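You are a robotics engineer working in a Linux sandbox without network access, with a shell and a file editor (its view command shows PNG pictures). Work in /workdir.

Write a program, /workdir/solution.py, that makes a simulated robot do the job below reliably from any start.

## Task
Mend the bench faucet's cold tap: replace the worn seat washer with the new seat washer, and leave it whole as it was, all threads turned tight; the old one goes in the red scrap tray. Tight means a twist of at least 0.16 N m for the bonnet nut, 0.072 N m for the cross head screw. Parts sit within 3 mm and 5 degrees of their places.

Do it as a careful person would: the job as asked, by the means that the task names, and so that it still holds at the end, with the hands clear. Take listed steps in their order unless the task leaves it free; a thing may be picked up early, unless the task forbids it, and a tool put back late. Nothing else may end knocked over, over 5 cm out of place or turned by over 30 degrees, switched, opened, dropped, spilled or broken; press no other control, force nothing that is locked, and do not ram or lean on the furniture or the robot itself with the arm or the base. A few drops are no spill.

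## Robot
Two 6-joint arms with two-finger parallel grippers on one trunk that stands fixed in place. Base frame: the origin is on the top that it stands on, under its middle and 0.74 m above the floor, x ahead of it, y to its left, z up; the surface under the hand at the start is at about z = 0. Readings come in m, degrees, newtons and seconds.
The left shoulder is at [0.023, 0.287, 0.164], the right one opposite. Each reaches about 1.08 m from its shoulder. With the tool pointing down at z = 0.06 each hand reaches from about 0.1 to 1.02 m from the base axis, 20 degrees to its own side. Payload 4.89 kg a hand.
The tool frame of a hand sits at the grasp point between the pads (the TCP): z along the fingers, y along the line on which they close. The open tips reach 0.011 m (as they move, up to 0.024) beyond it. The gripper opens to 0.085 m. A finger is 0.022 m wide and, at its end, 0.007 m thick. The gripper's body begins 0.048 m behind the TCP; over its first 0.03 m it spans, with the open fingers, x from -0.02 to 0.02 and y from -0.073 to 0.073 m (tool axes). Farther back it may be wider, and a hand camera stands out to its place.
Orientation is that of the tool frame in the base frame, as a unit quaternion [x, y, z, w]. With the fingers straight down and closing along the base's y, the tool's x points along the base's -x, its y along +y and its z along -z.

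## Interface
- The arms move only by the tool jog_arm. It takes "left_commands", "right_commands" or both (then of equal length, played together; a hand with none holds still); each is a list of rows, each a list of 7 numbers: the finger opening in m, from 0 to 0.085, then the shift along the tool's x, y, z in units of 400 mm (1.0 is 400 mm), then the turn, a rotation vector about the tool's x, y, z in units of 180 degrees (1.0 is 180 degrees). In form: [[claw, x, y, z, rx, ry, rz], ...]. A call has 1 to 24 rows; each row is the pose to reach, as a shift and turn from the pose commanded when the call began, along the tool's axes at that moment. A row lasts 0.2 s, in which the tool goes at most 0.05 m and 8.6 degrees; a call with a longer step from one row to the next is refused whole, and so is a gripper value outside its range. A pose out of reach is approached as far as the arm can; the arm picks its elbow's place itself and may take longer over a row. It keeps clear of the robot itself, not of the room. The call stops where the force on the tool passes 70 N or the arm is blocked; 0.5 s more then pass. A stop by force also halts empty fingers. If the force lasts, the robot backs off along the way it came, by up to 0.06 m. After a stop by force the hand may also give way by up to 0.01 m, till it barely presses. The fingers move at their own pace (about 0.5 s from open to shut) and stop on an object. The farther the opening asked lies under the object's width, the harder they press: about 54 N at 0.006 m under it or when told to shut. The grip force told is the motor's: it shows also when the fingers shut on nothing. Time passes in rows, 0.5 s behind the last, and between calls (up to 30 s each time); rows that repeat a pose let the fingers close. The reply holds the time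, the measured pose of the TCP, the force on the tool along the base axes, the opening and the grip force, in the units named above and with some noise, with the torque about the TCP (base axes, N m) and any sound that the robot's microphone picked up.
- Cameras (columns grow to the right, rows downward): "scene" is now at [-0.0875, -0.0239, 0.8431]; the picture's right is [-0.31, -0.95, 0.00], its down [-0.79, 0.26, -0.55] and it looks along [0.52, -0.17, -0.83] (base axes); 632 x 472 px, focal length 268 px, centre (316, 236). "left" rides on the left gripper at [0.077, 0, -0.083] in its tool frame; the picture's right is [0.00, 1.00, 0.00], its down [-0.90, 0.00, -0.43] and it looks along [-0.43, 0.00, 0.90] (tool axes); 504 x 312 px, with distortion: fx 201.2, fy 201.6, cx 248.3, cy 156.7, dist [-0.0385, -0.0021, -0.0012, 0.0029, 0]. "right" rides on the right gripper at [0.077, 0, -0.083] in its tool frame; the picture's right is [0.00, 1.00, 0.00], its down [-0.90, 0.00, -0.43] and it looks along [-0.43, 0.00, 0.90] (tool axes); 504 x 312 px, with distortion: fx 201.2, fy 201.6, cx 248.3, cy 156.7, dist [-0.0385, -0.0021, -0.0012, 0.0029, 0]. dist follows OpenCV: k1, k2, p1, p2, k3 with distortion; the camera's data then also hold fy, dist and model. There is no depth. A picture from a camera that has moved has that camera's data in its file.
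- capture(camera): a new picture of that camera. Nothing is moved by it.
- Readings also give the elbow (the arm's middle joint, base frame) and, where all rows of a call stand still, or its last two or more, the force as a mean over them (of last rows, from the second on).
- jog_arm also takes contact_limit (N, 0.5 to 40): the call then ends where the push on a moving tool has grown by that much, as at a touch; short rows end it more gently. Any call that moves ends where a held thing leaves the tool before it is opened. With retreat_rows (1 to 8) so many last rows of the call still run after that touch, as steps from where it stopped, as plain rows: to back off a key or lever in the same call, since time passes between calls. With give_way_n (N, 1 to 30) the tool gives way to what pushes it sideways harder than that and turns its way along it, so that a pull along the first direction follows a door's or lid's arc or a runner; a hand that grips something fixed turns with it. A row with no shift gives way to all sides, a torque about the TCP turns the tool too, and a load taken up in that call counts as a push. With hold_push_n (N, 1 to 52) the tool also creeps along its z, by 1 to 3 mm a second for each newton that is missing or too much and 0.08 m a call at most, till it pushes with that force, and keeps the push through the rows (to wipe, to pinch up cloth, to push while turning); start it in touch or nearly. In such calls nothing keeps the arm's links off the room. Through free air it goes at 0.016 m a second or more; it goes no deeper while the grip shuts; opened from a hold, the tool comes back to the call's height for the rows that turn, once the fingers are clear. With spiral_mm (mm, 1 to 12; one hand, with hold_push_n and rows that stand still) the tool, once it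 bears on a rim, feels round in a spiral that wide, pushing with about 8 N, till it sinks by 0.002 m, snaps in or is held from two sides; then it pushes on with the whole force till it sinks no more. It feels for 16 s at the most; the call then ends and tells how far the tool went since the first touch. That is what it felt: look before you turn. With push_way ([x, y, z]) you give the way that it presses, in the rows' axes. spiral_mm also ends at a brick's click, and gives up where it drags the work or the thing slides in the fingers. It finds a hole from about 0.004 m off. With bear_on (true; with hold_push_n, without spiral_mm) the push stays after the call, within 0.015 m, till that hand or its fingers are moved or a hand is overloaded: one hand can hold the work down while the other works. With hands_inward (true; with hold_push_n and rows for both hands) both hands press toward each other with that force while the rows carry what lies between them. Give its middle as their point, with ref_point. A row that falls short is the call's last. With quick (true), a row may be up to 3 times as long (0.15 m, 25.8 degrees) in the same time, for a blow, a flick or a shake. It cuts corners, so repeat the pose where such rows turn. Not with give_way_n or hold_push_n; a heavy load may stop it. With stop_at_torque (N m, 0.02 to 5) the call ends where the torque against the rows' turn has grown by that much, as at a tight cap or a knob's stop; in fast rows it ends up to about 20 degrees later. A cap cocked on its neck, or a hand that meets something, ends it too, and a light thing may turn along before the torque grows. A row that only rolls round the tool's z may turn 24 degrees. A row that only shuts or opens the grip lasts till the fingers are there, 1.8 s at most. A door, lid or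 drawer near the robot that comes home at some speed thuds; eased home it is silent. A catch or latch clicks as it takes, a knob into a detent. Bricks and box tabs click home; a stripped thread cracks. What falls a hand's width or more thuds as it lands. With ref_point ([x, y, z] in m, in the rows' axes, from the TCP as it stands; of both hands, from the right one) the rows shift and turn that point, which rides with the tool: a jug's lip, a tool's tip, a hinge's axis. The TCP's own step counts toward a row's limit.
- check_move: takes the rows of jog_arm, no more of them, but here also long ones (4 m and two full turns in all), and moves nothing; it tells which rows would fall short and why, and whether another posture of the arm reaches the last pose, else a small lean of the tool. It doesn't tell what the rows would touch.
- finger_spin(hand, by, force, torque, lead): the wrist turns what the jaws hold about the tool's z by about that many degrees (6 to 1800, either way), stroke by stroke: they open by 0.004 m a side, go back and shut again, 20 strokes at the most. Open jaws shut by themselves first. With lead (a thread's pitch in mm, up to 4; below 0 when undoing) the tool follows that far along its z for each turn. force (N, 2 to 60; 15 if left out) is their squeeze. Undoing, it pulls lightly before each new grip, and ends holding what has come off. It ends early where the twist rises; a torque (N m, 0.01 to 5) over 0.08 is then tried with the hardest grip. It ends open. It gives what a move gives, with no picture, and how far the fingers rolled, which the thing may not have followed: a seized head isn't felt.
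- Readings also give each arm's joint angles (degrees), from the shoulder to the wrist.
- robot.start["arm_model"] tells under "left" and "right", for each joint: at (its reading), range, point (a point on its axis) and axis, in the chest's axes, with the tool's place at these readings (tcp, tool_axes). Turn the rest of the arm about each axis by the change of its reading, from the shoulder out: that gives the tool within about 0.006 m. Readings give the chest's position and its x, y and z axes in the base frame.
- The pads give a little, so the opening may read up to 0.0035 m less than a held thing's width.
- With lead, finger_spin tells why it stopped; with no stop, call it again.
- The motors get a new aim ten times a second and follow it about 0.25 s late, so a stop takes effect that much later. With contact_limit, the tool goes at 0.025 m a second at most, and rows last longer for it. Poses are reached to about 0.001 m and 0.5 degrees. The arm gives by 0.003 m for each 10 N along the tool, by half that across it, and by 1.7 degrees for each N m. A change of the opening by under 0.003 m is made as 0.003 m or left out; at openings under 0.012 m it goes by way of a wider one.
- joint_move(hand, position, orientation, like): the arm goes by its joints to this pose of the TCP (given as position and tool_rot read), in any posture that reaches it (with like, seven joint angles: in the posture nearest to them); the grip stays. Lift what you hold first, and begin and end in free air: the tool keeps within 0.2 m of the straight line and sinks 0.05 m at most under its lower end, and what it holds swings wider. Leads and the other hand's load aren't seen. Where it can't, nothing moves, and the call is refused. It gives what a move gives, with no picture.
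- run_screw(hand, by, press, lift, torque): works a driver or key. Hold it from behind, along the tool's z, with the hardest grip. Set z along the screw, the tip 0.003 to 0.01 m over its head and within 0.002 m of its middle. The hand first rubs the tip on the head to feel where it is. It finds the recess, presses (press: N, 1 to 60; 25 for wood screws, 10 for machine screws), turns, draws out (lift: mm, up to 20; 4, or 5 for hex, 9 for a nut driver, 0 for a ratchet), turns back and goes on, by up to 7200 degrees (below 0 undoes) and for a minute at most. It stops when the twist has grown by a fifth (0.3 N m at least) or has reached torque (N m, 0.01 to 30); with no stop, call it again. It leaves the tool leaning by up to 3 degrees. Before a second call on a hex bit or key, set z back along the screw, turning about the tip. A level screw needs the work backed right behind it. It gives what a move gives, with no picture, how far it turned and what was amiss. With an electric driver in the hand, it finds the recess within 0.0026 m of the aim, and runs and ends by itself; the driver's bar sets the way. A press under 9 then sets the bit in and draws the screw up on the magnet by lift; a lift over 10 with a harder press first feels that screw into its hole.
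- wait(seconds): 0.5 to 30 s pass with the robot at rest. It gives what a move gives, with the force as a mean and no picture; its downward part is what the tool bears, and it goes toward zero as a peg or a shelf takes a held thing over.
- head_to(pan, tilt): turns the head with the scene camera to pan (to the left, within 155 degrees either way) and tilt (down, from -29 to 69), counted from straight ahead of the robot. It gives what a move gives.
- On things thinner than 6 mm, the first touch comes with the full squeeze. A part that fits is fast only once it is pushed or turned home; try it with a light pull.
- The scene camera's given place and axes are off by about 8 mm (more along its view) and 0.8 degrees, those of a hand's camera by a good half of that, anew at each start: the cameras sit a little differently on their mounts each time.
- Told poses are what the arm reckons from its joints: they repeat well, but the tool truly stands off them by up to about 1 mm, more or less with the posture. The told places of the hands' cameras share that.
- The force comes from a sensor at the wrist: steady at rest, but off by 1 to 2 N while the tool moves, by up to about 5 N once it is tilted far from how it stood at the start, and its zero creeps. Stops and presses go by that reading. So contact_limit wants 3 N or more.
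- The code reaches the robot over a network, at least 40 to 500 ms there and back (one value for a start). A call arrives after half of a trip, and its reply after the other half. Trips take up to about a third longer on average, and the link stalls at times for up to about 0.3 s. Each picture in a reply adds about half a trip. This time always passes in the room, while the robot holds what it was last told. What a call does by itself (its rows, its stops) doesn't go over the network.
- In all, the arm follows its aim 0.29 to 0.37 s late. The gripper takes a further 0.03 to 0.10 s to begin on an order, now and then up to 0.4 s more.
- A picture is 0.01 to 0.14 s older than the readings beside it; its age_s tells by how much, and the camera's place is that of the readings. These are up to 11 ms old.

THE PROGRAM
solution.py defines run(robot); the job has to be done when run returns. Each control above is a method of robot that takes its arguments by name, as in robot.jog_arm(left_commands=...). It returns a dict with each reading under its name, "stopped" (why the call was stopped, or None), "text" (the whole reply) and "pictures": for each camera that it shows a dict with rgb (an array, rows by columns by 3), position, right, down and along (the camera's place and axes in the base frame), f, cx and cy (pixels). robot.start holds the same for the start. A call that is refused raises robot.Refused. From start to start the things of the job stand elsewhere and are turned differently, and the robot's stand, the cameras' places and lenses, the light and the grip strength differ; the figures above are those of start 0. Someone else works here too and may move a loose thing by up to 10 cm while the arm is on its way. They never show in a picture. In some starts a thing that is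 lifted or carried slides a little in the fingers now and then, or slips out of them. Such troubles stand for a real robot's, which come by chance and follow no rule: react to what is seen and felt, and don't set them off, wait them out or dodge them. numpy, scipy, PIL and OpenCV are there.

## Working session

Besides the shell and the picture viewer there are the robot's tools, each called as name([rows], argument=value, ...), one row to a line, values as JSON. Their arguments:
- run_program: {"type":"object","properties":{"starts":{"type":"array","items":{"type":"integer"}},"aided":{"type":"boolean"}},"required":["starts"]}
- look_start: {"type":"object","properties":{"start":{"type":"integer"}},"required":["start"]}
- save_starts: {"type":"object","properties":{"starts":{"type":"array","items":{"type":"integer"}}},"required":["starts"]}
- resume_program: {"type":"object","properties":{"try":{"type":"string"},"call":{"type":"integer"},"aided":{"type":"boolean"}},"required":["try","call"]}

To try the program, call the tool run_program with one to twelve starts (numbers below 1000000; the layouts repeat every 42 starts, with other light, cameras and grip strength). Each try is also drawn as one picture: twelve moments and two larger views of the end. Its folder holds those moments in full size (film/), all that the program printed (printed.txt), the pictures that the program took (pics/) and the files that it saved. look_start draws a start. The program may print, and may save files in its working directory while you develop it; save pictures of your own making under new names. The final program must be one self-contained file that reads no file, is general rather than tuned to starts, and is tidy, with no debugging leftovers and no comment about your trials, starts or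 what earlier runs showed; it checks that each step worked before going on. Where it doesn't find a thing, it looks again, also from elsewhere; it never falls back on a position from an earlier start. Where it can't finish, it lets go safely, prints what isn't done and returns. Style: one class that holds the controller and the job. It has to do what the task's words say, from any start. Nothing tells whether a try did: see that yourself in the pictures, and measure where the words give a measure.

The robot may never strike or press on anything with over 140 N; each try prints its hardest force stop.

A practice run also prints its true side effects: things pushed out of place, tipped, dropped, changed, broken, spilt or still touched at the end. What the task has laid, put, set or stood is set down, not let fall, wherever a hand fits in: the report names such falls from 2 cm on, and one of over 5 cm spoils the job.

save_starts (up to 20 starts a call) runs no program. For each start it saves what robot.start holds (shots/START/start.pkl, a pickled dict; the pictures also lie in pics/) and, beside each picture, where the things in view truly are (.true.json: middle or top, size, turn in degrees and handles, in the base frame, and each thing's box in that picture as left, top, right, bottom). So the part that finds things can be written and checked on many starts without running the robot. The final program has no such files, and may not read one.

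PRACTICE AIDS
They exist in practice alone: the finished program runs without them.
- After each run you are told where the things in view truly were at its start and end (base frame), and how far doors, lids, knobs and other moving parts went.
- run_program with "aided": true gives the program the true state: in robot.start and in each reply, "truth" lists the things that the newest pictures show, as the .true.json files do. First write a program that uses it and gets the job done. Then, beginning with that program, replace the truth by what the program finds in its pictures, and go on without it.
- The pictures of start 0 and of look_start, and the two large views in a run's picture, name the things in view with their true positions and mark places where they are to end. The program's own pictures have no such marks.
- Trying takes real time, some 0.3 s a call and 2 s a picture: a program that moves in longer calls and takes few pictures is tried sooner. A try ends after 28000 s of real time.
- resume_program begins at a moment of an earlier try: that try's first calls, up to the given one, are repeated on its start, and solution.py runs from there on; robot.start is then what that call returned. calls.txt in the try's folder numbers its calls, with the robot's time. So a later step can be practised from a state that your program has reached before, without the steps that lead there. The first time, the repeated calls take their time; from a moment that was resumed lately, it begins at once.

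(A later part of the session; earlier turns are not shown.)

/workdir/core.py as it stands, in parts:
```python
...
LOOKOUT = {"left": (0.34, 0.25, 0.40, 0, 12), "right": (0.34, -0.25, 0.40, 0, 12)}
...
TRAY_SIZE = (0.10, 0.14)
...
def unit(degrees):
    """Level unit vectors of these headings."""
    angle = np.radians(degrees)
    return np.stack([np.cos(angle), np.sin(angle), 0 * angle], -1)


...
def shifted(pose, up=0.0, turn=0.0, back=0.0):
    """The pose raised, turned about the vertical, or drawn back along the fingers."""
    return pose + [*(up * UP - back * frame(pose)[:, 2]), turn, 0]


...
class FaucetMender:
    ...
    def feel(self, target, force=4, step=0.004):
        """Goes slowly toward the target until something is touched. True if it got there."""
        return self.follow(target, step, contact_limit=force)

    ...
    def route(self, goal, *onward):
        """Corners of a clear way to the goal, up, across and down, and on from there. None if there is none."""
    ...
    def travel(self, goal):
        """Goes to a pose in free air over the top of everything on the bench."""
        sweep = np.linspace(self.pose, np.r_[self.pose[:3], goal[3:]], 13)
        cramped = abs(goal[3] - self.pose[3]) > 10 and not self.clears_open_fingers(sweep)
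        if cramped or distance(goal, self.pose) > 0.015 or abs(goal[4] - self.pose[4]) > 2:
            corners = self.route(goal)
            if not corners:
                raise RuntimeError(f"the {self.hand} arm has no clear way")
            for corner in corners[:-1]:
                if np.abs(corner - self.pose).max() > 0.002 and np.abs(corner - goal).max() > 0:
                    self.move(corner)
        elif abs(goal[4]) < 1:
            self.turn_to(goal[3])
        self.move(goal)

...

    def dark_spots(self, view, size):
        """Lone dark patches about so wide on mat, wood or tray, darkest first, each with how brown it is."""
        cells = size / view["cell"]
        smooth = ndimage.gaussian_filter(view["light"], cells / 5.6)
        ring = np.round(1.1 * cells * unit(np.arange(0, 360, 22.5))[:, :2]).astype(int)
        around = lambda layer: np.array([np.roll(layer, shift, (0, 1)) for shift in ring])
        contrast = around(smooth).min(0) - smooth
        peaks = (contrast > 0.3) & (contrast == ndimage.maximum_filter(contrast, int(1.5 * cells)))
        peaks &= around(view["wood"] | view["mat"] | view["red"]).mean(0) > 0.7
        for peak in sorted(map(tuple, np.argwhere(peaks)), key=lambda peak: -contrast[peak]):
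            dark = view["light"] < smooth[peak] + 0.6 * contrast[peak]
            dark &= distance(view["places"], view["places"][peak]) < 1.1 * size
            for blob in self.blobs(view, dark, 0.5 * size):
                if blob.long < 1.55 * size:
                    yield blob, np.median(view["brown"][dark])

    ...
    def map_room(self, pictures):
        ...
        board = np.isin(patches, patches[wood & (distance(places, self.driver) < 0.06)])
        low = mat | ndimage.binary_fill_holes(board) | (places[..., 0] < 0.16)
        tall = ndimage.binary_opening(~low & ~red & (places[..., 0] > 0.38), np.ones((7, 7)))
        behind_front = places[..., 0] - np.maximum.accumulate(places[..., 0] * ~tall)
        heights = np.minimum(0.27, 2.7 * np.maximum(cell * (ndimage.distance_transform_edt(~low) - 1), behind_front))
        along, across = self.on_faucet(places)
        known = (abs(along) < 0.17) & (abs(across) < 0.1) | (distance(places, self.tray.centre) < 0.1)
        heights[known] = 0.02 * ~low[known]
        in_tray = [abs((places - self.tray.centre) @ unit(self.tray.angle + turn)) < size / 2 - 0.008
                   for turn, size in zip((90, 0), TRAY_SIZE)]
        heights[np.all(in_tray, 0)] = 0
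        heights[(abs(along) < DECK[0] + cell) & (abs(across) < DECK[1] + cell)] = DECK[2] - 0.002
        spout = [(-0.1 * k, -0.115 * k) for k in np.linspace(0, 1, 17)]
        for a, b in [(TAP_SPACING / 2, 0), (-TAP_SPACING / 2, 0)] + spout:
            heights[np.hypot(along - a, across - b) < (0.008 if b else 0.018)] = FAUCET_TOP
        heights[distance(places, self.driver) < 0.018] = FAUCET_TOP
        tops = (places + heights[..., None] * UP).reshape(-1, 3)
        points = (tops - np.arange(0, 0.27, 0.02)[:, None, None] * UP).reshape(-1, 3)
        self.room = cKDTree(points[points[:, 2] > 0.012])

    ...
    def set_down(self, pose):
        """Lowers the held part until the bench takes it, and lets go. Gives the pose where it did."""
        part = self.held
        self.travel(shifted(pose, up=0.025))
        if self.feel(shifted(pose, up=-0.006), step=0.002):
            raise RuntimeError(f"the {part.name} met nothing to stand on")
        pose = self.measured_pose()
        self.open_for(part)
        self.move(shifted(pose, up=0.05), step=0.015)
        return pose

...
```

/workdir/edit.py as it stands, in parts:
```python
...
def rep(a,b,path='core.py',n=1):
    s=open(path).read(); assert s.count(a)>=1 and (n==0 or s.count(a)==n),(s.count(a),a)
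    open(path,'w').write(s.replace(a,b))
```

```bash
cd /workdir && sed -n 1270,1690p core.py
```

```text
        poses[:, :3] = self.tap + (HANDLE_TOP + 0.0045) * UP - frame(poses) @ SCREW_HEAD
        for pose in poses[np.argsort(-self.clearance_above(self.hand, poses))]:
            if self.route(pose):
                return pose
        raise RuntimeError("the hand has no room to set the screw in")

    # -------------------------------------------------------------- the driver

    def locate_driver(self, yaw):
        """Two sightings a quarter turn apart: the driver stands where their upright planes cross."""
        self.open_wide()
        for _ in range(4):
            yaws = self.yaws_at(self.driver, yaw + 90, 180, near=yaw)[:1] + [yaw]
            planes = []
            for look in yaws:
                self.travel(pose_at(self.driver, 0.22, look))
                picture = self.snap()
                middle = self.find_driver(picture, self.driver, 0.15, 0.0005)
                if middle is not None:
                    normal = np.cross(middle - self.camera(picture)[0], UP)[:2]
                    planes.append((normal, normal @ middle[:2], middle))
            if len(planes) < 2:
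                self.driver = self.search(self.find_driver, "screwdriver")
            elif max(distance(plane[2], self.driver) for plane in planes) > 0.025:
                self.driver = planes[1][2]
            else:
                self.driver = np.r_[np.linalg.solve([p[0] for p in planes], [p[1] for p in planes]), 0]
                return
        raise RuntimeError("the screwdriver can't be located")

    def take_driver(self):
        """Draws the driver from its stand by two flats of its handle, and notes where its tip is."""
        for _ in range(4):
            yaw = self.yaws_at(self.driver, self.driver_yaw, 60)[0]
            self.locate_driver(yaw)
            self.open_for(DRIVER)
            self.settle(pose_at(self.driver, 0.19, yaw))
            if self.feel(pose_at(self.driver, DRIVER.foot + DRIVER.hang, yaw), force=5) and self.find_flats(DRIVER):
                break
            self.open_for(DRIVER)
            self.rise(0.08)
        else:
            raise RuntimeError("the screwdriver can't be gripped")
        gripped = self.measured_pose()
        self.driver_yaw, self.grip_ends = gripped[3], self.find_grip_ends()
        self.feel(shifted(gripped, up=0.05), force=10)
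        self.move(shifted(gripped, up=0.11))
        hole = self.find_stand_hole(gripped)
        if hole is not None:
            self.driver = hole
        self.tip = np.array([(self.driver - gripped[:3]) @ frame(gripped)[:, 0], 0, DRIVER.hang])
        self.watch_driver()

    def watch_driver(self):
        """Follows the tip as the driver slides or tilts in the fingers. True if it has."""
        ends = self.find_grip_ends()
        if abs(ends - self.grip_ends).max() < 0.0006:
            return False
        self.tip += (ends - self.grip_ends) @ TIP_BY_ENDS
        self.grip_ends = ends
        return True

    def tip_over(self, place, height, yaw, lean=0.0):
        """The pose that has the driver's tip at this place and height."""
        return np.r_[np.r_[place[:2], height] - frame((0, 0, 0, yaw, lean)) @ self.tip, yaw, lean]

    def return_driver(self):
        """Slides the driver back into its stand, upright and turned as it was."""
        for radius in (0.0025, 0.005):
            self.travel(self.tip_over(self.driver, STAND_TOP + 0.07, self.driver_yaw))
            hole = self.find_stand_hole(self.driver)
            if hole is not None:
                self.driver = hole
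            for shift in [np.zeros(3), *(radius * unit(self.driver_yaw + np.array([0, 180, 60, 240, 120, 300])))]:
                self.watch_driver()
                lean = -np.degrees(self.tip[0] / self.tip[2]) * (abs(self.tip[0]) > 0.004)
                pose = self.tip_over(self.driver + shift, DRIVER.foot, self.driver_yaw, lean)
                if self.touch_down(pose, STAND_TOP + 0.014 - DRIVER.foot) < 0.02:
                    self.open_for(DRIVER)
                    self.rise(0.07)
                    return
                self.rise(0.008)
        raise RuntimeError("the screwdriver doesn't go into its stand")

    def gauge_tip(self, yaw):
        """Touches the handle's rim to learn how far the tip stands out; a touch beside the rim doesn't count."""
        for _ in range(4):
            longer = self.touch_down(self.tip_over(self.tap + 0.013 * unit(yaw + 90), HANDLE_TOP, yaw), 0.016, 0.003)
            self.rise(0.018)
            if not self.watch_driver():
                self.tip[2] += longer * (longer > -0.0025)
                return

    def screw_stroke(self, start, turn, twist):
        """Sets the tip on the screw at a yaw and turns it, up to this twist. True if it ends in the recess."""
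        self.settle(self.tip_over(self.tap, self.screw_level + 0.012, start))
        self.follow(shifted(self.pose, up=-0.0145), step=0.004)
        if self.height() - self.tip[2] > self.screw_level + 0.004:
            return False
        rise = SCREW_PITCH * turn / 360
        whole = self.roll(turn, up=rise, pivot=self.tip, stop_at_torque=twist)
        tip = self.reading("position") + self.measured_axes() @ self.tip
        if not -0.002 < tip[2] - self.screw_level - rise < 0.0015 or (turn > 0 and not whole):
            return False
        self.tip[:2] += 0.7 * ((self.tap - tip) * [1, 1, 0] @ self.measured_axes())[:2]
        self.screw_level = min(tip[2], self.screw_level + max(0, rise) + 0.0004, SCREW_LOOSE)
        return True

    def lift_tip(self):
        self.follow(shifted(self.pose, up=self.height() + 0.012 - self.pose[2]), step=0.005)

    def screw_strokes(self, sense, twist):
        """Turns the screw stroke after stroke, feeling round for the recess. Tells of each whether it was in."""
        start = self.heading(self.hand, self.tap) - sense * (WRIST_RANGE - 10)
        self.travel(self.tip_over(self.tap, FAUCET_TOP + 0.03, start))
        hits = misses = 0
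        for stroke in range(40):
            if self.watch_driver() or stroke == 0:
                self.gauge_tip(start)
                misses = 0
            if hits == 16 or misses == len(TIP_TRIALS) or abs(self.tip[0]) > 0.01:
                return
            trial = 0.0015 * np.array(TIP_TRIALS[misses])
            self.tip[:2] += trial
            engaged = self.screw_stroke(start, 270 * sense, twist)
            yield engaged
            self.lift_tip()
            self.roll(start - self.pose[3], pivot=self.tip)
            self.tip[:2] -= trial * (not engaged)
            hits, misses = hits + engaged, 0 if engaged else misses + 1

    def twist(self):
        """Torque about the vertical; positive where the hand turns clockwise against something."""
        return self.reading("torque")[2]

    def wring(self, target, zero, step, pivot=(0, 0, 0)):
        """Turns on clockwise in small steps. True once the twist is reached, False at the wrist's end."""
        while self.twist() - zero < target:
            if self.pose[3] - step < self.heading(self.hand, self.tap) - WRIST_RANGE:
                return False
            self.roll(-step, pivot=pivot)
        return True

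    # ----------------------------------------------------------------- the job

    def survey(self):
        """Looks the bench over with both hands and chooses the arm that has most room for the work."""
        for hand in sorted(SIDE, key=lambda hand: SIDE[hand] * self.reading("position", hand)[1]):
            self.control(hand)
            self.move(np.array(LOOKOUT[hand], float))
        self.control("right")
        pictures = [self.snap()]
        self.hand_over()
        pictures.append(self.snap())
        self.note_taps(*self.search(self.find_caps, "faucet", pictures))
        self.tray = self.search(self.find_tray, "scrap tray", pictures)
        self.driver = self.search(self.find_driver, "screwdriver", pictures)
        self.map_room(pictures)
        self.search_part(NEW_WASHER, pictures[::-1])
        view = self.plan_view(pictures[1], self.driver, BOARD_TOP, 0.3, 0.003)
        boards = [blob for blob in self.blobs(view, view["wood"], 0.15) if distance(blob.centre, self.driver) < 0.12]
        self.driver_yaw = boards[0].angle + 90 if boards else 0.0
        self.worker = max(SIDE, key=self.merit)
        self.free = [spot for spot in self.mat if distance(spot, self.tap) < 0.55 and self.room_at(spot).min() > MARGIN]

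    def merit(self, hand):
        """How much room this arm has between the tap and the driver, and at the tray."""
        places = np.linspace(self.tap[:2], self.driver[:2], 6)
        poses = [pose_at(place, z, self.heading(hand, place)) for place in places for z in (0.2, 0.29)]
        at_tray = self.tray_pose(hand)
        return min(0.07, self.clearance(hand, poses).min()) - (0.035 if at_tray is None else at_tray[4] / 1500)

    def lay_ready(self, part):
        self.take_loose(part)
        self.note_parked(part, self.measured_pose())
        self.open_for(part)
        self.rise(0.05)

    def find_axis(self):
        """Grips the handle from two sides, which centres the hand on it."""
        self.use(self.worker)
        square = self.yaws_at(self.tap, self.tap_yaw, 180)[0]
        for turn in (30, -30):
            self.grip_at_tap(HANDLE, square + turn)
            self.note_axis()
            self.open_for(HANDLE)
            self.rise(0.06)

    def take_off(self, part):
        self.grip_at_tap(part, self.yaws_at(self.tap, self.tap_yaw, 180)[0])
        if not self.pull_free():
            raise RuntimeError(f"the {part.name} doesn't come off")
        self.park()

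    def undo_screw(self):
        """Turns the screw out until it is off its thread."""
        self.take_driver()
        levels, hits = [], 0
        for engaged in self.screw_strokes(1, 0.35):
            levels, hits = levels + [self.screw_level], hits + engaged
            steady = len(levels) > 2 and levels[-1] < levels[-3] + 0.0006
            if levels[-1] > SCREW_LOOSE - 0.0017 and (steady or hits >= SCREW_STROKES):
                break
        self.lift_tip()
        self.return_driver()

    def take_off_handle(self):
        """Undoes the screw, which stays in the handle, and lifts both off."""
        for _ in range(4):
            self.undo_screw()
            self.grip_at_tap(HANDLE, self.yaws_at(self.tap, self.tap_yaw, 180)[0])
            if self.pull_free():
                self.screw_level = SCREW_LOOSE
                return self.park()
            self.open_for(HANDLE)
        raise RuntimeError("the handle doesn't come off")

    def regrip_nut(self, yaw):
        height = self.height()
        self.open_for(NUT)
        self.turn_to(yaw)
        self.settle(pose_at(self.tap, height, yaw))
        if not self.close_on(NUT):
            raise RuntimeError("the bonnet nut is not on the tap")
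        self.note_axis()

    def take_off_nut(self):
        start = min(self.yaws_at(self.tap, self.tap_yaw + 90, 60))
        self.grip_at_tap(NUT, start)
        for _ in range(10):
            self.roll(240, up=NUT_PITCH * 240 / 360 + 0.0005)
            self.note_axis()
            if self.height() > NUT.foot + NUT.hang + 0.003 and self.pull_free():
                return self.park()
            self.regrip_nut(start)
        raise RuntimeError("the bonnet nut doesn't come off")

    def take_off_worn_washer(self):
        if self.tray_pose(self.worker) is None:
            self.use(OTHER[self.worker])
        self.grip_at_tap(WORN_WASHER, self.yaws_at(self.tap, self.tap_yaw, 180)[0])
        if not self.pull_free():
            raise RuntimeError("the worn washer doesn't come out")

    def scrap_worn_washer(self):
        """Sets the worn washer down in the tray, once a close look has shown that this still stands there."""
        if not self.held:
            self.pick_up(WORN_WASHER)
        steady = False
        for _ in range(5):
            pose = self.tray_pose(self.hand)
            if pose is None:
                break
            if steady:
                self.loose[WORN_WASHER] = Place(self.set_down(pose)[:3] * [1, 1, 0])
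                return
            self.travel(shifted(pose, up=0.18))
            before = self.tray.centre
            self.tray = self.find_tray(self.snap()) or self.search(self.find_tray, "scrap tray")
            steady = distance(before, self.tray.centre) < 0.02
        raise RuntimeError("the scrap tray is out of reach")

    def tray_pose(self, hand):
        """The most upright pose that has a held washer on the tray's floor, well inside its rim."""
        inside = [self.tray.centre + along * unit(self.tray.angle) + across * unit(self.tray.angle + 90)
                  for along in (0, 0.02, -0.02, 0.035, -0.035) for across in (0, 0.018, -0.018)]
        for lean in (0, 12, 24):
            for place in inside:
                height = 0.008 + FINGER_HALF_WIDTH * np.sin(np.radians(lean))
                poses = np.array([shifted(pose_at(place, height, yaw, lean), back=FINGER_REACH)
                                  for yaw in self.heading(hand, place) + np.arange(-140, 141, 20)])
                clearance = self.clearance_above(hand, poses)
                if clearance.max() > MARGIN:
                    return poses[np.argmax(np.minimum(clearance, 0.05) - abs(np.arange(15) - 7) * 1e-4)]
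        return None

    def refit(self, part):
        self.use(self.worker)
        self.pick_up(part)
        yaw = self.fitted_yaw.get(part, self.yaws_at(self.tap, self.tap_yaw, 180)[0])
        for _ in range(3):
            self.put_on_tap(part, yaw)
            if self.press_home(part):
                return
            self.grip_at_tap(part, yaw)
            if not self.pull_free():
                break
            self.take_afresh(part)
        raise RuntimeError(f"the {part.name} doesn't go home")

    def refit_nut(self):
        self.pick_up(NUT)
        start = self.heading(self.hand, self.tap) + WRIST_RANGE - 10
        self.put_on_tap(NUT, start)
        for _ in range(12):
            zero = self.twist()
            self.follow(shifted(self.pose, up=-0.0012), step=0.002)
            if not self.roll(-240, up=-NUT_PITCH * 240 / 360, stop_at_torque=0.2) or self.twist() - zero > 0.12:
                if self.wring(NUT_TWIST, zero, 1):
                    break
            self.note_axis()
            self.relax()
            self.regrip_nut(self.yaws_at(self.tap, self.pose[3], 60, near=start)[0])
        else:
            raise RuntimeError("the bonnet nut doesn't get tight")
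        self.relax()
        if not self.press_home(NUT):
            raise RuntimeError("the bonnet nut has jammed before it was down")

    def replace_screw(self):
        """Finds the screw that has fallen out of the handle and sets it back in."""
        self.search_part(SCREW)
        self.take_screw()
        if self.lower_onto_tap(SCREW, self.screw_seat()):
            self.open_for(SCREW)
            self.rise(0.03)
        else:
            self.park()

    def right_screw(self):
        """Stands the handle on the mat, where the fingertips can nudge the leaning screw back into its hole."""
        self.take_off(HANDLE)
        place = self.parked[HANDLE]
        for turn in (0, 90, 0):
            yaw = self.yaws_at(place, place[3] + turn, 180, near=self.pose[3])[0]
            self.turn_to(yaw)
            self.settle(pose_at(place, HANDLE.length + 0.002 + FINGER_REACH, yaw))
            self.set_fingers(SCREW.width + 0.003)
            self.open_for(SCREW, 0.025)

    def refit_handle(self):
        """Fits the handle and feels whether the screw stands upright in it."""
        for _ in range(7):
            if HANDLE in self.loose:
                self.refit(HANDLE)
            self.hover_over_tap(self.yaws_at(self.tap, self.tap_yaw, 180)[0])
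            standing = self.press_on(SCREW)
            if standing > 0.0008:
                self.right_screw()
            elif standing < -0.0028:
                self.replace_screw()
            else:
                return
        raise RuntimeError("the screw doesn't go into the handle")

    def drive_screw(self):
        """Turns the screw in. True once it is down and tight."""
        zero = self.twist()
        for engaged in self.screw_strokes(-1, 0.1):
            stiff = self.readings["stopped"] or self.twist() - zero > 0.06
            if engaged and stiff and self.screw_level < SCREW_TIGHT + 0.0015:
                self.bear(9)
                if self.wring(SCREW_TWIST, zero, 12, pivot=self.tip):
                    self.relax()
                    return True
        return False

    def tighten_screw(self):
        for _ in range(3):
            self.take_driver()
            tight = self.drive_screw()
            self.lift_tip()
            self.return_driver()
            if tight:
                return
        raise RuntimeError("the screw doesn't get tight")

    def clear_hand(self):
        self.open_wide()
        self.travel(np.array(LOOKOUT[self.hand], float))

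    def let_go_safely(self):
        """Puts whatever is still held away, or else straight down, and lifts the hand clear."""
        with suppress(RuntimeError, self.robot.Refused):
            if self.held is DRIVER:
                self.return_driver()
            elif self.held and self.pull_free():
                self.park()
        with suppress(RuntimeError, self.robot.Refused):
            if self.held:
                self.feel(shifted(self.pose, up=-self.pose[2]))
        with suppress(RuntimeError, self.robot.Refused):
            self.held = None
            self.set_fingers(min(OPEN, self.reading("finger_gap") + 0.012))
            self.feel(shifted(self.pose, back=max(0.0, 0.21 - self.pose[2])), force=10)

    def do_step(self):
        """Does the next step. If a part slips out on the way, getting it back becomes the next one."""
        _, step, arguments = self.todo[0]
        try:
            getattr(self, step)(*arguments)
            self.todo.pop(0)
        except Dropped as drop:
            if drop.part is DRIVER or len(self.dropped) > 5:
                raise
            self.dropped.append(drop.part)
            if step.startswith(("take_off", "lay_ready", "retrieve")):
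                self.todo.pop(0)
            if drop.part is not SCREW:
                self.todo.insert(0, (f"pick up the {drop.part.name}, which has slipped out", "retrieve", (drop.part,)))

    def work(self):
        try:
            while self.todo:
                self.do_step()
            print("The cold tap has its new washer and is whole again.")
        except (RuntimeError, self.robot.Refused) as trouble:
            print(f"Stopped: {trouble}. Not done: {'; '.join(step[0] for step in self.todo)}.")
            self.let_go_safely()


def run(robot):
    FaucetMender(robot).work()
```

```bash
cd /workdir && cat edit.py && cat build.py && cat > v/e73.py <<'EOF'
from edit import *
rep('''        if self.feel(shifted(pose, up=-0.006), step=0.002):''', '''        if self.feel(shifted(pose, up=-0.012), step=0.002):''')
rep('''        peaks &= around(view["wood"] | view["mat"] | view["red"]).mean(0) > 0.7
''', '''        tray = view["red"] & self.in_tray(view["places"], 0.02)
        peaks &= around(view["wood"] | view["mat"] | tray).mean(0) > 0.7
''')
rep('''        in_tray = [abs((places - self.tray.centre) @ unit(self.tray.angle + turn)) < size / 2 - 0.008
                   for turn, size in zip((90, 0), TRAY_SIZE)]
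        heights[np.all(in_tray, 0)] = 0
''', '''        heights[self.in_tray(places, -0.008)] = 0
''')
rep('''    def dark_spots(self, view, size):''', '''    def in_tray(self, places, spare):
        """Which places are within the tray's rim, or no farther than this beyond it."""
        return np.all([abs((places - self.tray.centre) @ unit(self.tray.angle + turn)) < size / 2 + spare
                       for turn, size in zip((90, 0), TRAY_SIZE)], 0)

    def dark_spots(self, view, size):''')
rep('''            corners = self.route(goal)
            if not corners:
                raise RuntimeError(f"the {self.hand} arm has no clear way")
''', '''            corners = self.route(goal)
            if not corners and not np.array_equal(goal, LOOKOUT[self.hand]):
                self.travel(np.array(LOOKOUT[self.hand], float))
                corners = self.route(goal)
            if not corners:
                raise RuntimeError(f"the {self.hand} arm has no clear way")
''')
EOF
PYTHONPATH=. python v/e73.py && python -c "import core" && awk 'length>120' core.py
```

```text
import re
def swap(name,new,path='core.py'):
    "replace a method (with its decorator) by new text"
    s=open(path).read()
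    m=re.search(r'^(    @staticmethod\n)?    def %s\(.*?(?=^    (?:def |@|# ---)|^def |\Z)'%name,s,re.S|re.M)
    assert m,name
    tail='\n\n' if s[m.end():].startswith('def ') else '\n'
    open(path,'w').write(s[:m.start()]+(new.strip('\n')+'\n'+tail if new.strip() else '')+s[m.end():])
def rep(a,b,path='core.py',n=1):
    s=open(path).read(); assert s.count(a)>=1 and (n==0 or s.count(a)==n),(s.count(a),a)
    open(path,'w').write(s.replace(a,b))
import sys
core=open('core.py').read()
if len(sys.argv)>1 and sys.argv[1]=='final': open('solution.py','w').write(core)
else:
    res=repr('/workdir/'+sys.argv[1]) if len(sys.argv)>1 and sys.argv[1]!='-' else 'None'
    hook=open(sys.argv[2]).read().strip().replace('\n','\n    ') if len(sys.argv)>2 else 'pass'
    open('solution.py','w').write(core+open('dev.py').read().replace('@RESUME@',res).replace('@HOOK@',hook))
```

```bash
cd /workdir && cp core.py old/core_073.py && python build.py final && cmp core.py solution.py
```

```text
(no output)
```

run_program(starts=[98,99,100,101,102,103,104,105,106,107,108,109])

```text
start 98: the program ran to its end; ended at 1055 s after 651 calls; force stops 0; side effects: none; picture: runs/073_start98/film.png
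truly, at the start (base frame, m): bench faucet middle [0.348, -0.039, 0.077], turned -70.0 degrees; new seat washer middle [0.222, 0.318, 0.015], turned 129.0 degrees; fluted cold handle middle [0.392, -0.077, 0.116], turned -70.0 degrees; blue button cap middle [0.392, -0.077, 0.144], turned -70.0 degrees; scrap top [0.298, -0.352, 0.004], turned -124.0 degrees; faucet leaflet middle [0.621, -0.025, 0.133], turned -90.0 degrees; short cross screwdriver middle [0.369, 0.241, 0.086], turned -96.0 degrees; red scrap tray middle [0.298, -0.352, 0.011], turned -124.0 degrees
truly, at the end (base frame, m): bench faucet middle [0.348, -0.039, 0.077], turned -70.0 degrees; fluted cold handle middle [0.393, -0.077, 0.116], turned -72.0 degrees; blue button cap middle [0.393, -0.077, 0.144], turned -72.0 degrees; worn seat washer middle [0.329, -0.348, 0.01], turned 38.0 degrees; scrap top [0.301, -0.354, 0.004], turned -125.0 degrees; short cross screwdriver middle [0.369, 0.239, 0.085], turned -96.0 degrees; faucet parts board middle [0.31, 0.267, 0.03], turned -96.0 degrees; red shop towel middle [0.323, -0.624, 0.018], its own corners [[0.279, -0.615, 0.001], [0.243, -0.682, 0.015], [0.361, -0.773, 0.003], [0.341, -0.497, 0.001]], 33% lying open
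The cold tap has its new washer and is whole again.

start 99: the program ran to its end; ended at 1219 s after 715 calls; force stops 0; side effects: none; picture: runs/073_start99/film.png
truly, at the start (base frame, m): bench faucet middle [0.2, -0.015, 0.077], turned -83.0 degrees; fluted cold handle middle [0.235, -0.062, 0.116], turned -83.0 degrees; blue button cap middle [0.235, -0.062, 0.144], turned -83.0 degrees; scrap top [0.245, -0.289, 0.004], turned -114.0 degrees; faucet leaflet middle [0.581, -0.002, 0.133], turned -90.0 degrees; short cross screwdriver middle [0.361, 0.29, 0.086], turned -90.0 degrees
truly, at the end (base frame, m): bench faucet middle [0.199, -0.016, 0.077], turned -83.0 degrees; new seat washer middle [0.234, -0.062, 0.096], turned -67.0 degrees; fluted cold handle middle [0.234, -0.062, 0.116], turned -90.0 degrees; blue button cap middle [0.234, -0.062, 0.144], turned -83.0 degrees; scrap top [0.245, -0.289, 0.004], turned -114.0 degrees; red scrap tray middle [0.245, -0.289, 0.011], turned -114.0 degrees
The cold tap has its new washer and is whole again.

start 100: the program ran to its end; ended at 1029 s after 589 calls; force stops 0; side effects: none; picture: runs/073_start100/film.png
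truly, at the start (base frame, m): bench faucet middle [0.341, -0.088, 0.077], turned -96.0 degrees; fluted cold handle middle [0.364, -0.142, 0.116], turned -96.0 degrees; blue button cap middle [0.364, -0.142, 0.144], turned -96.0 degrees; scrap top [0.287, -0.431, 0.004], turned -102.0 degrees; short cross screwdriver middle [0.365, 0.199, 0.086], turned -84.0 degrees; faucet leaflet middle [0.571, -0.166, 0.133], turned -90.0 degrees; faucet parts board middle [0.302, 0.212, 0.03], turned -84.0 degrees; red scrap tray middle [0.287, -0.431, 0.011], turned -102.0 degrees
truly, at the end (base frame, m): bench faucet middle [0.34, -0.088, 0.077], turned -96.0 degrees; new seat washer middle [0.363, -0.142, 0.096], turned 73.0 degrees; fluted cold handle middle [0.364, -0.142, 0.116], turned -96.0 degrees; blue button cap middle [0.364, -0.142, 0.144], turned -82.0 degrees; worn seat washer middle [0.284, -0.423, 0.01], turned 163.0 degrees; scrap top [0.287, -0.431, 0.004], turned -102.0 degrees; faucet leaflet middle [0.571, -0.166, 0.133], turned -90.0 degrees; red scrap tray middle [0.287, -0.431, 0.011], turned -102.0 degrees
The cold tap has its new washer and is whole again.

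start 101: the program ran to its end; ended at 1217 s after 668 calls; force stops 0; side effects: none; picture: runs/073_start101/film.png
truly, at the start (base frame, m): bench faucet middle [0.384, 0.001, 0.077], turned -89.0 degrees; fluted cold handle middle [0.414, -0.05, 0.116], turned -89.0 degrees; blue button cap middle [0.414, -0.05, 0.144], turned -89.0 degrees; scrap top [0.333, -0.288, 0.004], turned -110.0 degrees; faucet leaflet middle [0.625, 0.04, 0.133], turned -90.0 degrees; short cross screwdriver middle [0.415, 0.312, 0.086], turned -94.0 degrees; faucet parts board middle [0.355, 0.336, 0.03], turned -94.0 degrees; red scrap tray middle [0.333, -0.288, 0.011], turned -110.0 degrees
truly, at the end (base frame, m): bench faucet middle [0.383, 0.001, 0.077], turned -89.0 degrees; fluted cold handle middle [0.413, -0.05, 0.116], turned -89.0 degrees; blue button cap middle [0.413, -0.05, 0.144], turned -89.0 degrees; worn seat washer middle [0.339, -0.269, 0.01], turned -57.0 degrees; scrap top [0.333, -0.288, 0.004], turned -110.0 degrees; short cross screwdriver middle [0.414, 0.31, 0.086], turned -94.0 degrees; faucet parts board middle [0.354, 0.334, 0.03], turned -94.0 degrees; red shop towel middle [0.323, -0.524, 0.018], its own corners [[0.279, -0.515, 0.001], [0.243, -0.582, 0.015], [0.361, -0.673, 0.003], [0.341, -0.397, 0.001]], 33% lying open
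The cold tap has its new washer and is whole again.

start 102: the program ran to its end; ended at 1177 s after 584 calls; force stops 0; side effects: none; picture: runs/073_start102/film.png
truly, at the start (base frame, m): bench faucet middle [0.288, -0.182, 0.077], turned -124.0 degrees; new seat washer middle [0.191, 0.057, 0.015], turned 65.0 degrees; fluted cold handle middle [0.283, -0.24, 0.116], turned -124.0 degrees; blue button cap middle [0.283, -0.24, 0.144], turned -124.0 degrees; scrap top [0.345, -0.46, 0.004], turned -91.0 degrees; short cross screwdriver middle [0.347, 0.126, 0.086], turned -101.0 degrees; faucet leaflet middle [0.625, -0.16, 0.133], turned -90.0 degrees; red scrap tray middle [0.345, -0.46, 0.011], turned -91.0 degrees
truly, at the end (base frame, m): bench faucet middle [0.288, -0.182, 0.077], turned -124.0 degrees; new seat washer middle [0.284, -0.24, 0.096], turned 135.0 degrees; fluted cold handle middle [0.283, -0.24, 0.116], turned -125.0 degrees; blue button cap middle [0.283, -0.24, 0.144], turned -125.0 degrees; worn seat washer middle [0.346, -0.46, 0.01], turned 145.0 degrees; scrap top [0.345, -0.46, 0.004], turned -91.0 degrees; faucet leaflet middle [0.625, -0.16, 0.133], turned -90.0 degrees; red scrap tray middle [0.345, -0.46, 0.011], turned -91.0 degrees
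The cold tap has its new washer and is whole again.

start 103: the program ran to its end; ended at 1038 s after 590 calls; force stops 0; side effects: none; picture: runs/073_start103/film.png
truly, at the start (base frame, m): bench faucet middle [0.256, 0.079, 0.077], turned -74.0 degrees; fluted cold handle middle [0.297, 0.038, 0.116], turned -74.0 degrees; blue button cap middle [0.297, 0.038, 0.144], turned -74.0 degrees; scrap top [0.268, -0.202, 0.004], turned -90.0 degrees; short cross screwdriver middle [0.399, 0.418, 0.086], turned -91.0 degrees; faucet leaflet middle [0.567, 0.08, 0.133], turned -90.0 degrees; red scrap tray middle [0.268, -0.202, 0.011], turned -90.0 degrees
truly, at the end (base frame, m): bench faucet middle [0.255, 0.079, 0.077], turned -74.0 degrees; fluted cold handle middle [0.297, 0.038, 0.116], turned -74.0 degrees; blue button cap middle [0.297, 0.038, 0.144], turned -74.0 degrees; scrap top [0.268, -0.202, 0.004], turned -90.0 degrees; short cross screwdriver middle [0.398, 0.419, 0.086], turned -92.0 degrees; faucet leaflet middle [0.567, 0.08, 0.133], turned -90.0 degrees; faucet parts board middle [0.338, 0.438, 0.03], turned -91.0 degrees
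The cold tap has its new washer and is whole again.

start 104: the program ran to its end; ended at 1073 s after 589 calls; force stops 0; side effects: none; picture: runs/073_start104/film.png
truly, at the start (base frame, m): bench faucet middle [0.371, -0.133, 0.077], turned -86.0 degrees; fluted cold handle middle [0.404, -0.181, 0.116], turned -86.0 degrees; blue button cap middle [0.404, -0.181, 0.144], turned -86.0 degrees; scrap top [0.329, -0.427, 0.004], turned -99.0 degrees; faucet leaflet middle [0.632, -0.15, 0.133], turned -90.0 degrees; short cross screwdriver middle [0.41, 0.143, 0.086], turned -92.0 degrees; red scrap tray middle [0.329, -0.427, 0.011], turned -99.0 degrees; red shop towel middle [0.323, -0.724, 0.018], its own corners [[0.279, -0.715, 0.001], [0.244, -0.782, 0.015], [0.362, -0.872, 0.003], [0.341, -0.597, 0.001]], 33% lying open
truly, at the end (base frame, m): 
The cold tap has its new washer and is whole again.

start 105: the program ran to its end; ended at 72 s after 73 calls; force stops 0; side effects: none; picture: runs/073_start105/film.png
truly, at the start (base frame, m): bench faucet middle [0.26, 0.196, 0.077], turned -52.0 degrees; new seat washer middle [0.188, 0.442, 0.015], turned 172.0 degrees; fluted cold handle middle [0.314, 0.174, 0.116], turned -52.0 degrees; blue button cap middle [0.314, 0.174, 0.144], turned -52.0 degrees; scrap top [0.253, -0.083, 0.004], turned -120.0 degrees; short cross screwdriver middle [0.363, 0.529, 0.086], turned -94.0 degrees; faucet leaflet middle [0.576, 0.221, 0.133], turned -91.0 degrees; faucet parts board middle [0.304, 0.553, 0.03], turned -94.0 degrees; red scrap tray middle [0.253, -0.083, 0.011], turned -120.0 degrees
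truly, at the end (base frame, m): bench faucet middle [0.26, 0.196, 0.077], turned -52.0 degrees; new seat washer middle [0.188, 0.442, 0.015], turned 172.0 degrees; fluted cold handle middle [0.314, 0.174, 0.116], turned -52.0 degrees; blue button cap middle [0.314, 0.174, 0.144], turned -52.0 degrees; scrap top [0.253, -0.083, 0.004], turned -120.0 degrees; short cross screwdriver middle [0.363, 0.529, 0.086], turned -94.0 degrees; faucet parts board middle [0.304, 0.553, 0.03], turned -94.0 degrees; faucet leaflet middle [0.576, 0.221, 0.133], turned -91.0 degrees; red scrap tray middle [0.253, -0.083, 0.011], turned -120.0 degrees
Stopped: no hand can reach the new washer. Not done: lay the new washer ready; find the cold tap's axis; take off the cap; undo the screw and take off the handle; take off the bonnet nut; pull the cartridge; take out the worn washer; put the worn washer in the scrap tray; fit the new washer; fit the cartridge; fit and tighten the bonnet nut; fit the handle and its screw; tighten the screw; fit the cap; clear the hand.

start 106: the program ran to its end; ended at 1148 s after 595 calls; force stops 0; side effects: none; picture: runs/073_start106/film.png
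truly, at the start (base frame, m): bench faucet middle [0.26, -0.137, 0.077], turned -52.0 degrees; new seat washer middle [0.214, 0.115, 0.015], turned -72.0 degrees; fluted cold handle middle [0.315, -0.159, 0.116], turned -52.0 degrees; blue button cap middle [0.315, -0.159, 0.144], turned -52.0 degrees; scrap top [0.32, -0.429, 0.004], turned -100.0 degrees; faucet leaflet middle [0.616, -0.133, 0.133], turned -92.0 degrees; short cross screwdriver middle [0.399, 0.18, 0.086], turned -83.0 degrees
truly, at the end (base frame, m): bench faucet middle [0.26, -0.137, 0.077], turned -52.0 degrees; new seat washer middle [0.315, -0.159, 0.096], turned 141.0 degrees; fluted cold handle middle [0.315, -0.159, 0.116], turned -53.0 degrees; blue button cap middle [0.315, -0.159, 0.144], turned -53.0 degrees; worn seat washer middle [0.32, -0.429, 0.01], turned -33.0 degrees; scrap top [0.32, -0.429, 0.004], turned -100.0 degrees; faucet leaflet middle [0.616, -0.133, 0.133], turned -92.0 degrees; red scrap tray middle [0.32, -0.429, 0.011], turned -100.0 degrees
The cold tap has its new washer and is whole again.

start 107: the program ran to its end; ended at 1090 s after 591 calls; force stops 0; side effects: none; picture: runs/073_start107/film.png
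truly, at the start (base frame, m): bench faucet middle [0.258, 0.055, 0.077], turned -70.0 degrees; new seat washer middle [0.242, 0.41, 0.015], turned 107.0 degrees; fluted cold handle middle [0.303, 0.017, 0.116], turned -70.0 degrees; blue button cap middle [0.303, 0.017, 0.144], turned -70.0 degrees; scrap top [0.337, -0.266, 0.004], turned -116.0 degrees; short cross screwdriver middle [0.428, 0.38, 0.086], turned -99.0 degrees; faucet leaflet middle [0.618, 0.029, 0.133], turned -87.0 degrees; red scrap tray middle [0.337, -0.266, 0.011], turned -116.0 degrees
truly, at the end (base frame, m): bench faucet middle [0.258, 0.055, 0.077], turned -70.0 degrees; fluted cold handle middle [0.303, 0.017, 0.116], turned -70.0 degrees; blue button cap middle [0.303, 0.017, 0.144], turned -70.0 degrees; bonnet nut middle [0.303, 0.017, 0.099], turned 80.0 degrees; scrap top [0.337, -0.266, 0.004], turned -116.0 degrees; short cross screwdriver middle [0.427, 0.379, 0.086], turned -99.0 degrees; faucet parts board middle [0.37, 0.407, 0.03], turned -100.0 degrees; red shop towel middle [0.323, -0.524, 0.018], its own corners [[0.279, -0.515, 0.001], [0.243, -0.582, 0.015], [0.362, -0.672, 0.003], [0.341, -0.397, 0.001]], 33% lying open
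The cold tap has its new washer and is whole again.

start 108: the program ran to its end; ended at 1168 s after 668 calls; force stops 0; side effects: none; picture: runs/073_start108/film.png
truly, at the start (base frame, m): bench faucet middle [0.305, -0.181, 0.077], turned -81.0 degrees; fluted cold handle middle [0.342, -0.226, 0.116], turned -81.0 degrees; blue button cap middle [0.342, -0.226, 0.144], turned -81.0 degrees; scrap top [0.304, -0.472, 0.004], turned -96.0 degrees; faucet leaflet middle [0.625, -0.16, 0.133], turned -90.0 degrees; short cross screwdriver middle [0.395, 0.147, 0.086], turned -101.0 degrees; red shop towel middle [0.323, -0.724, 0.018], its own corners [[0.279, -0.715, 0.001], [0.243, -0.782, 0.015], [0.361, -0.873, 0.003], [0.341, -0.597, 0.001]], 33% lying open; faucet parts board middle [0.338, 0.178, 0.03], turned -101.0 degrees
truly, at the end (base frame, m): bench faucet middle [0.305, -0.181, 0.077], turned -81.0 degrees; new seat washer middle [0.342, -0.226, 0.096], turned -80.0 degrees; fluted cold handle middle [0.342, -0.226, 0.116], turned -81.0 degrees; blue button cap middle [0.342, -0.226, 0.144], turned -81.0 degrees; worn seat washer middle [0.323, -0.473, 0.01], turned 139.0 degrees; scrap top [0.304, -0.472, 0.004], turned -96.0 degrees; faucet leaflet middle [0.625, -0.16, 0.133], turned -90.0 degrees
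The cold tap has its new washer and is whole again.

start 109: the program ran to its end; ended at 987 s after 592 calls; force stops 0; side effects: none; picture: runs/073_start109/film.png
truly, at the start (base frame, m): bench faucet middle [0.245, 0.047, 0.077], turned -81.0 degrees; fluted cold handle middle [0.282, 0.001, 0.116], turned -81.0 degrees; blue button cap middle [0.282, 0.001, 0.144], turned -81.0 degrees; scrap top [0.317, -0.202, 0.004], turned -79.0 degrees; faucet leaflet middle [0.624, 0.018, 0.133], turned -91.0 degrees; short cross screwdriver middle [0.425, 0.372, 0.086], turned -91.0 degrees; red scrap tray middle [0.317, -0.202, 0.011], turned -79.0 degrees
truly, at the end (base frame, m): bench faucet middle [0.245, 0.047, 0.077], turned -81.0 degrees; fluted cold handle middle [0.282, 0.001, 0.116], turned -81.0 degrees; blue button cap middle [0.282, 0.001, 0.144], turned -81.0 degrees; scrap top [0.317, -0.202, 0.004], turned -79.0 degrees; short cross screwdriver middle [0.424, 0.374, 0.086], turned -93.0 degrees; faucet parts board middle [0.362, 0.395, 0.03], turned -90.0 degrees; red shop towel middle [0.323, -0.524, 0.018], its own corners [[0.279, -0.515, 0.001], [0.243, -0.582, 0.015], [0.361, -0.673, 0.003], [0.341, -0.397, 0.001]], 33% lying open
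The cold tap has its new washer and is whole again.
```

```bash
cd /workdir && ls runs/073_start105 runs/073_start105/pics | head -80 && cut -c1-220 runs/073_start105/calls.txt | tail -60
```

```text
runs/073_start105:
calls.txt
film
film.png
pics
printed.txt
solution.py

runs/073_start105/pics:
000_left.json
000_left.png
000_right.json
000_right.png
000_scene.json
000_scene.png
003_right.json
003_right.png
008_left.json
008_left.png
013_left.json
013_left.png
017_left.json
017_left.png
021_left.json
021_left.png
024_left.json
024_left.png
028_left.json
028_left.png
031_left.json
031_left.png
034_left.json
034_left.png
038_left.json
038_left.png
041_left.json
041_left.png
055_left.json
055_left.png
14 23.4 s capture
15 25.5 s jog_arm
16 26.8 s jog_arm
17 27.0 s capture
18 29.1 s jog_arm
19 30.4 s jog_arm
20 30.6 s capture
21 32.7 s jog_arm
22 34.0 s jog_arm
23 34.1 s capture
24 35.9 s jog_arm
25 36.1 s capture
26 38.2 s jog_arm
27 39.5 s jog_arm
28 39.6 s capture
29 41.8 s jog_arm
30 43.1 s jog_arm
31 43.2 s capture
32 45.4 s jog_arm
33 46.6 s jog_arm
34 46.8 s capture
35 47.2 s check_move
36 47.3 s check_move
37 47.5 s check_move
38 47.7 s check_move
39 47.9 s check_move
40 48.0 s check_move
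41 48.2 s check_move
42 48.4 s check_move
43 51.6 s jog_arm
44 55.3 s jog_arm
45 57.2 s jog_arm
46 57.3 s capture
47 57.9 s check_move
48 58.1 s check_move
49 58.2 s check_move
50 58.4 s check_move
51 58.6 s check_move
52 58.8 s check_move
53 59.0 s check_move
54 59.1 s check_move
55 59.3 s check_move
56 59.5 s check_move
57 59.6 s check_move
58 59.8 s check_move
59 60.0 s check_move
60 60.2 s check_move
61 60.3 s check_move
62 60.5 s check_move
63 60.7 s check_move
64 60.9 s check_move
65 61.0 s check_move
66 61.2 s check_move
67 61.4 s check_move
68 61.5 s check_move
69 61.7 s check_move
70 61.9 s check_move
71 63.5 s jog_arm
72 67.6 s jog_arm
73 71.7 s jog_arm
```

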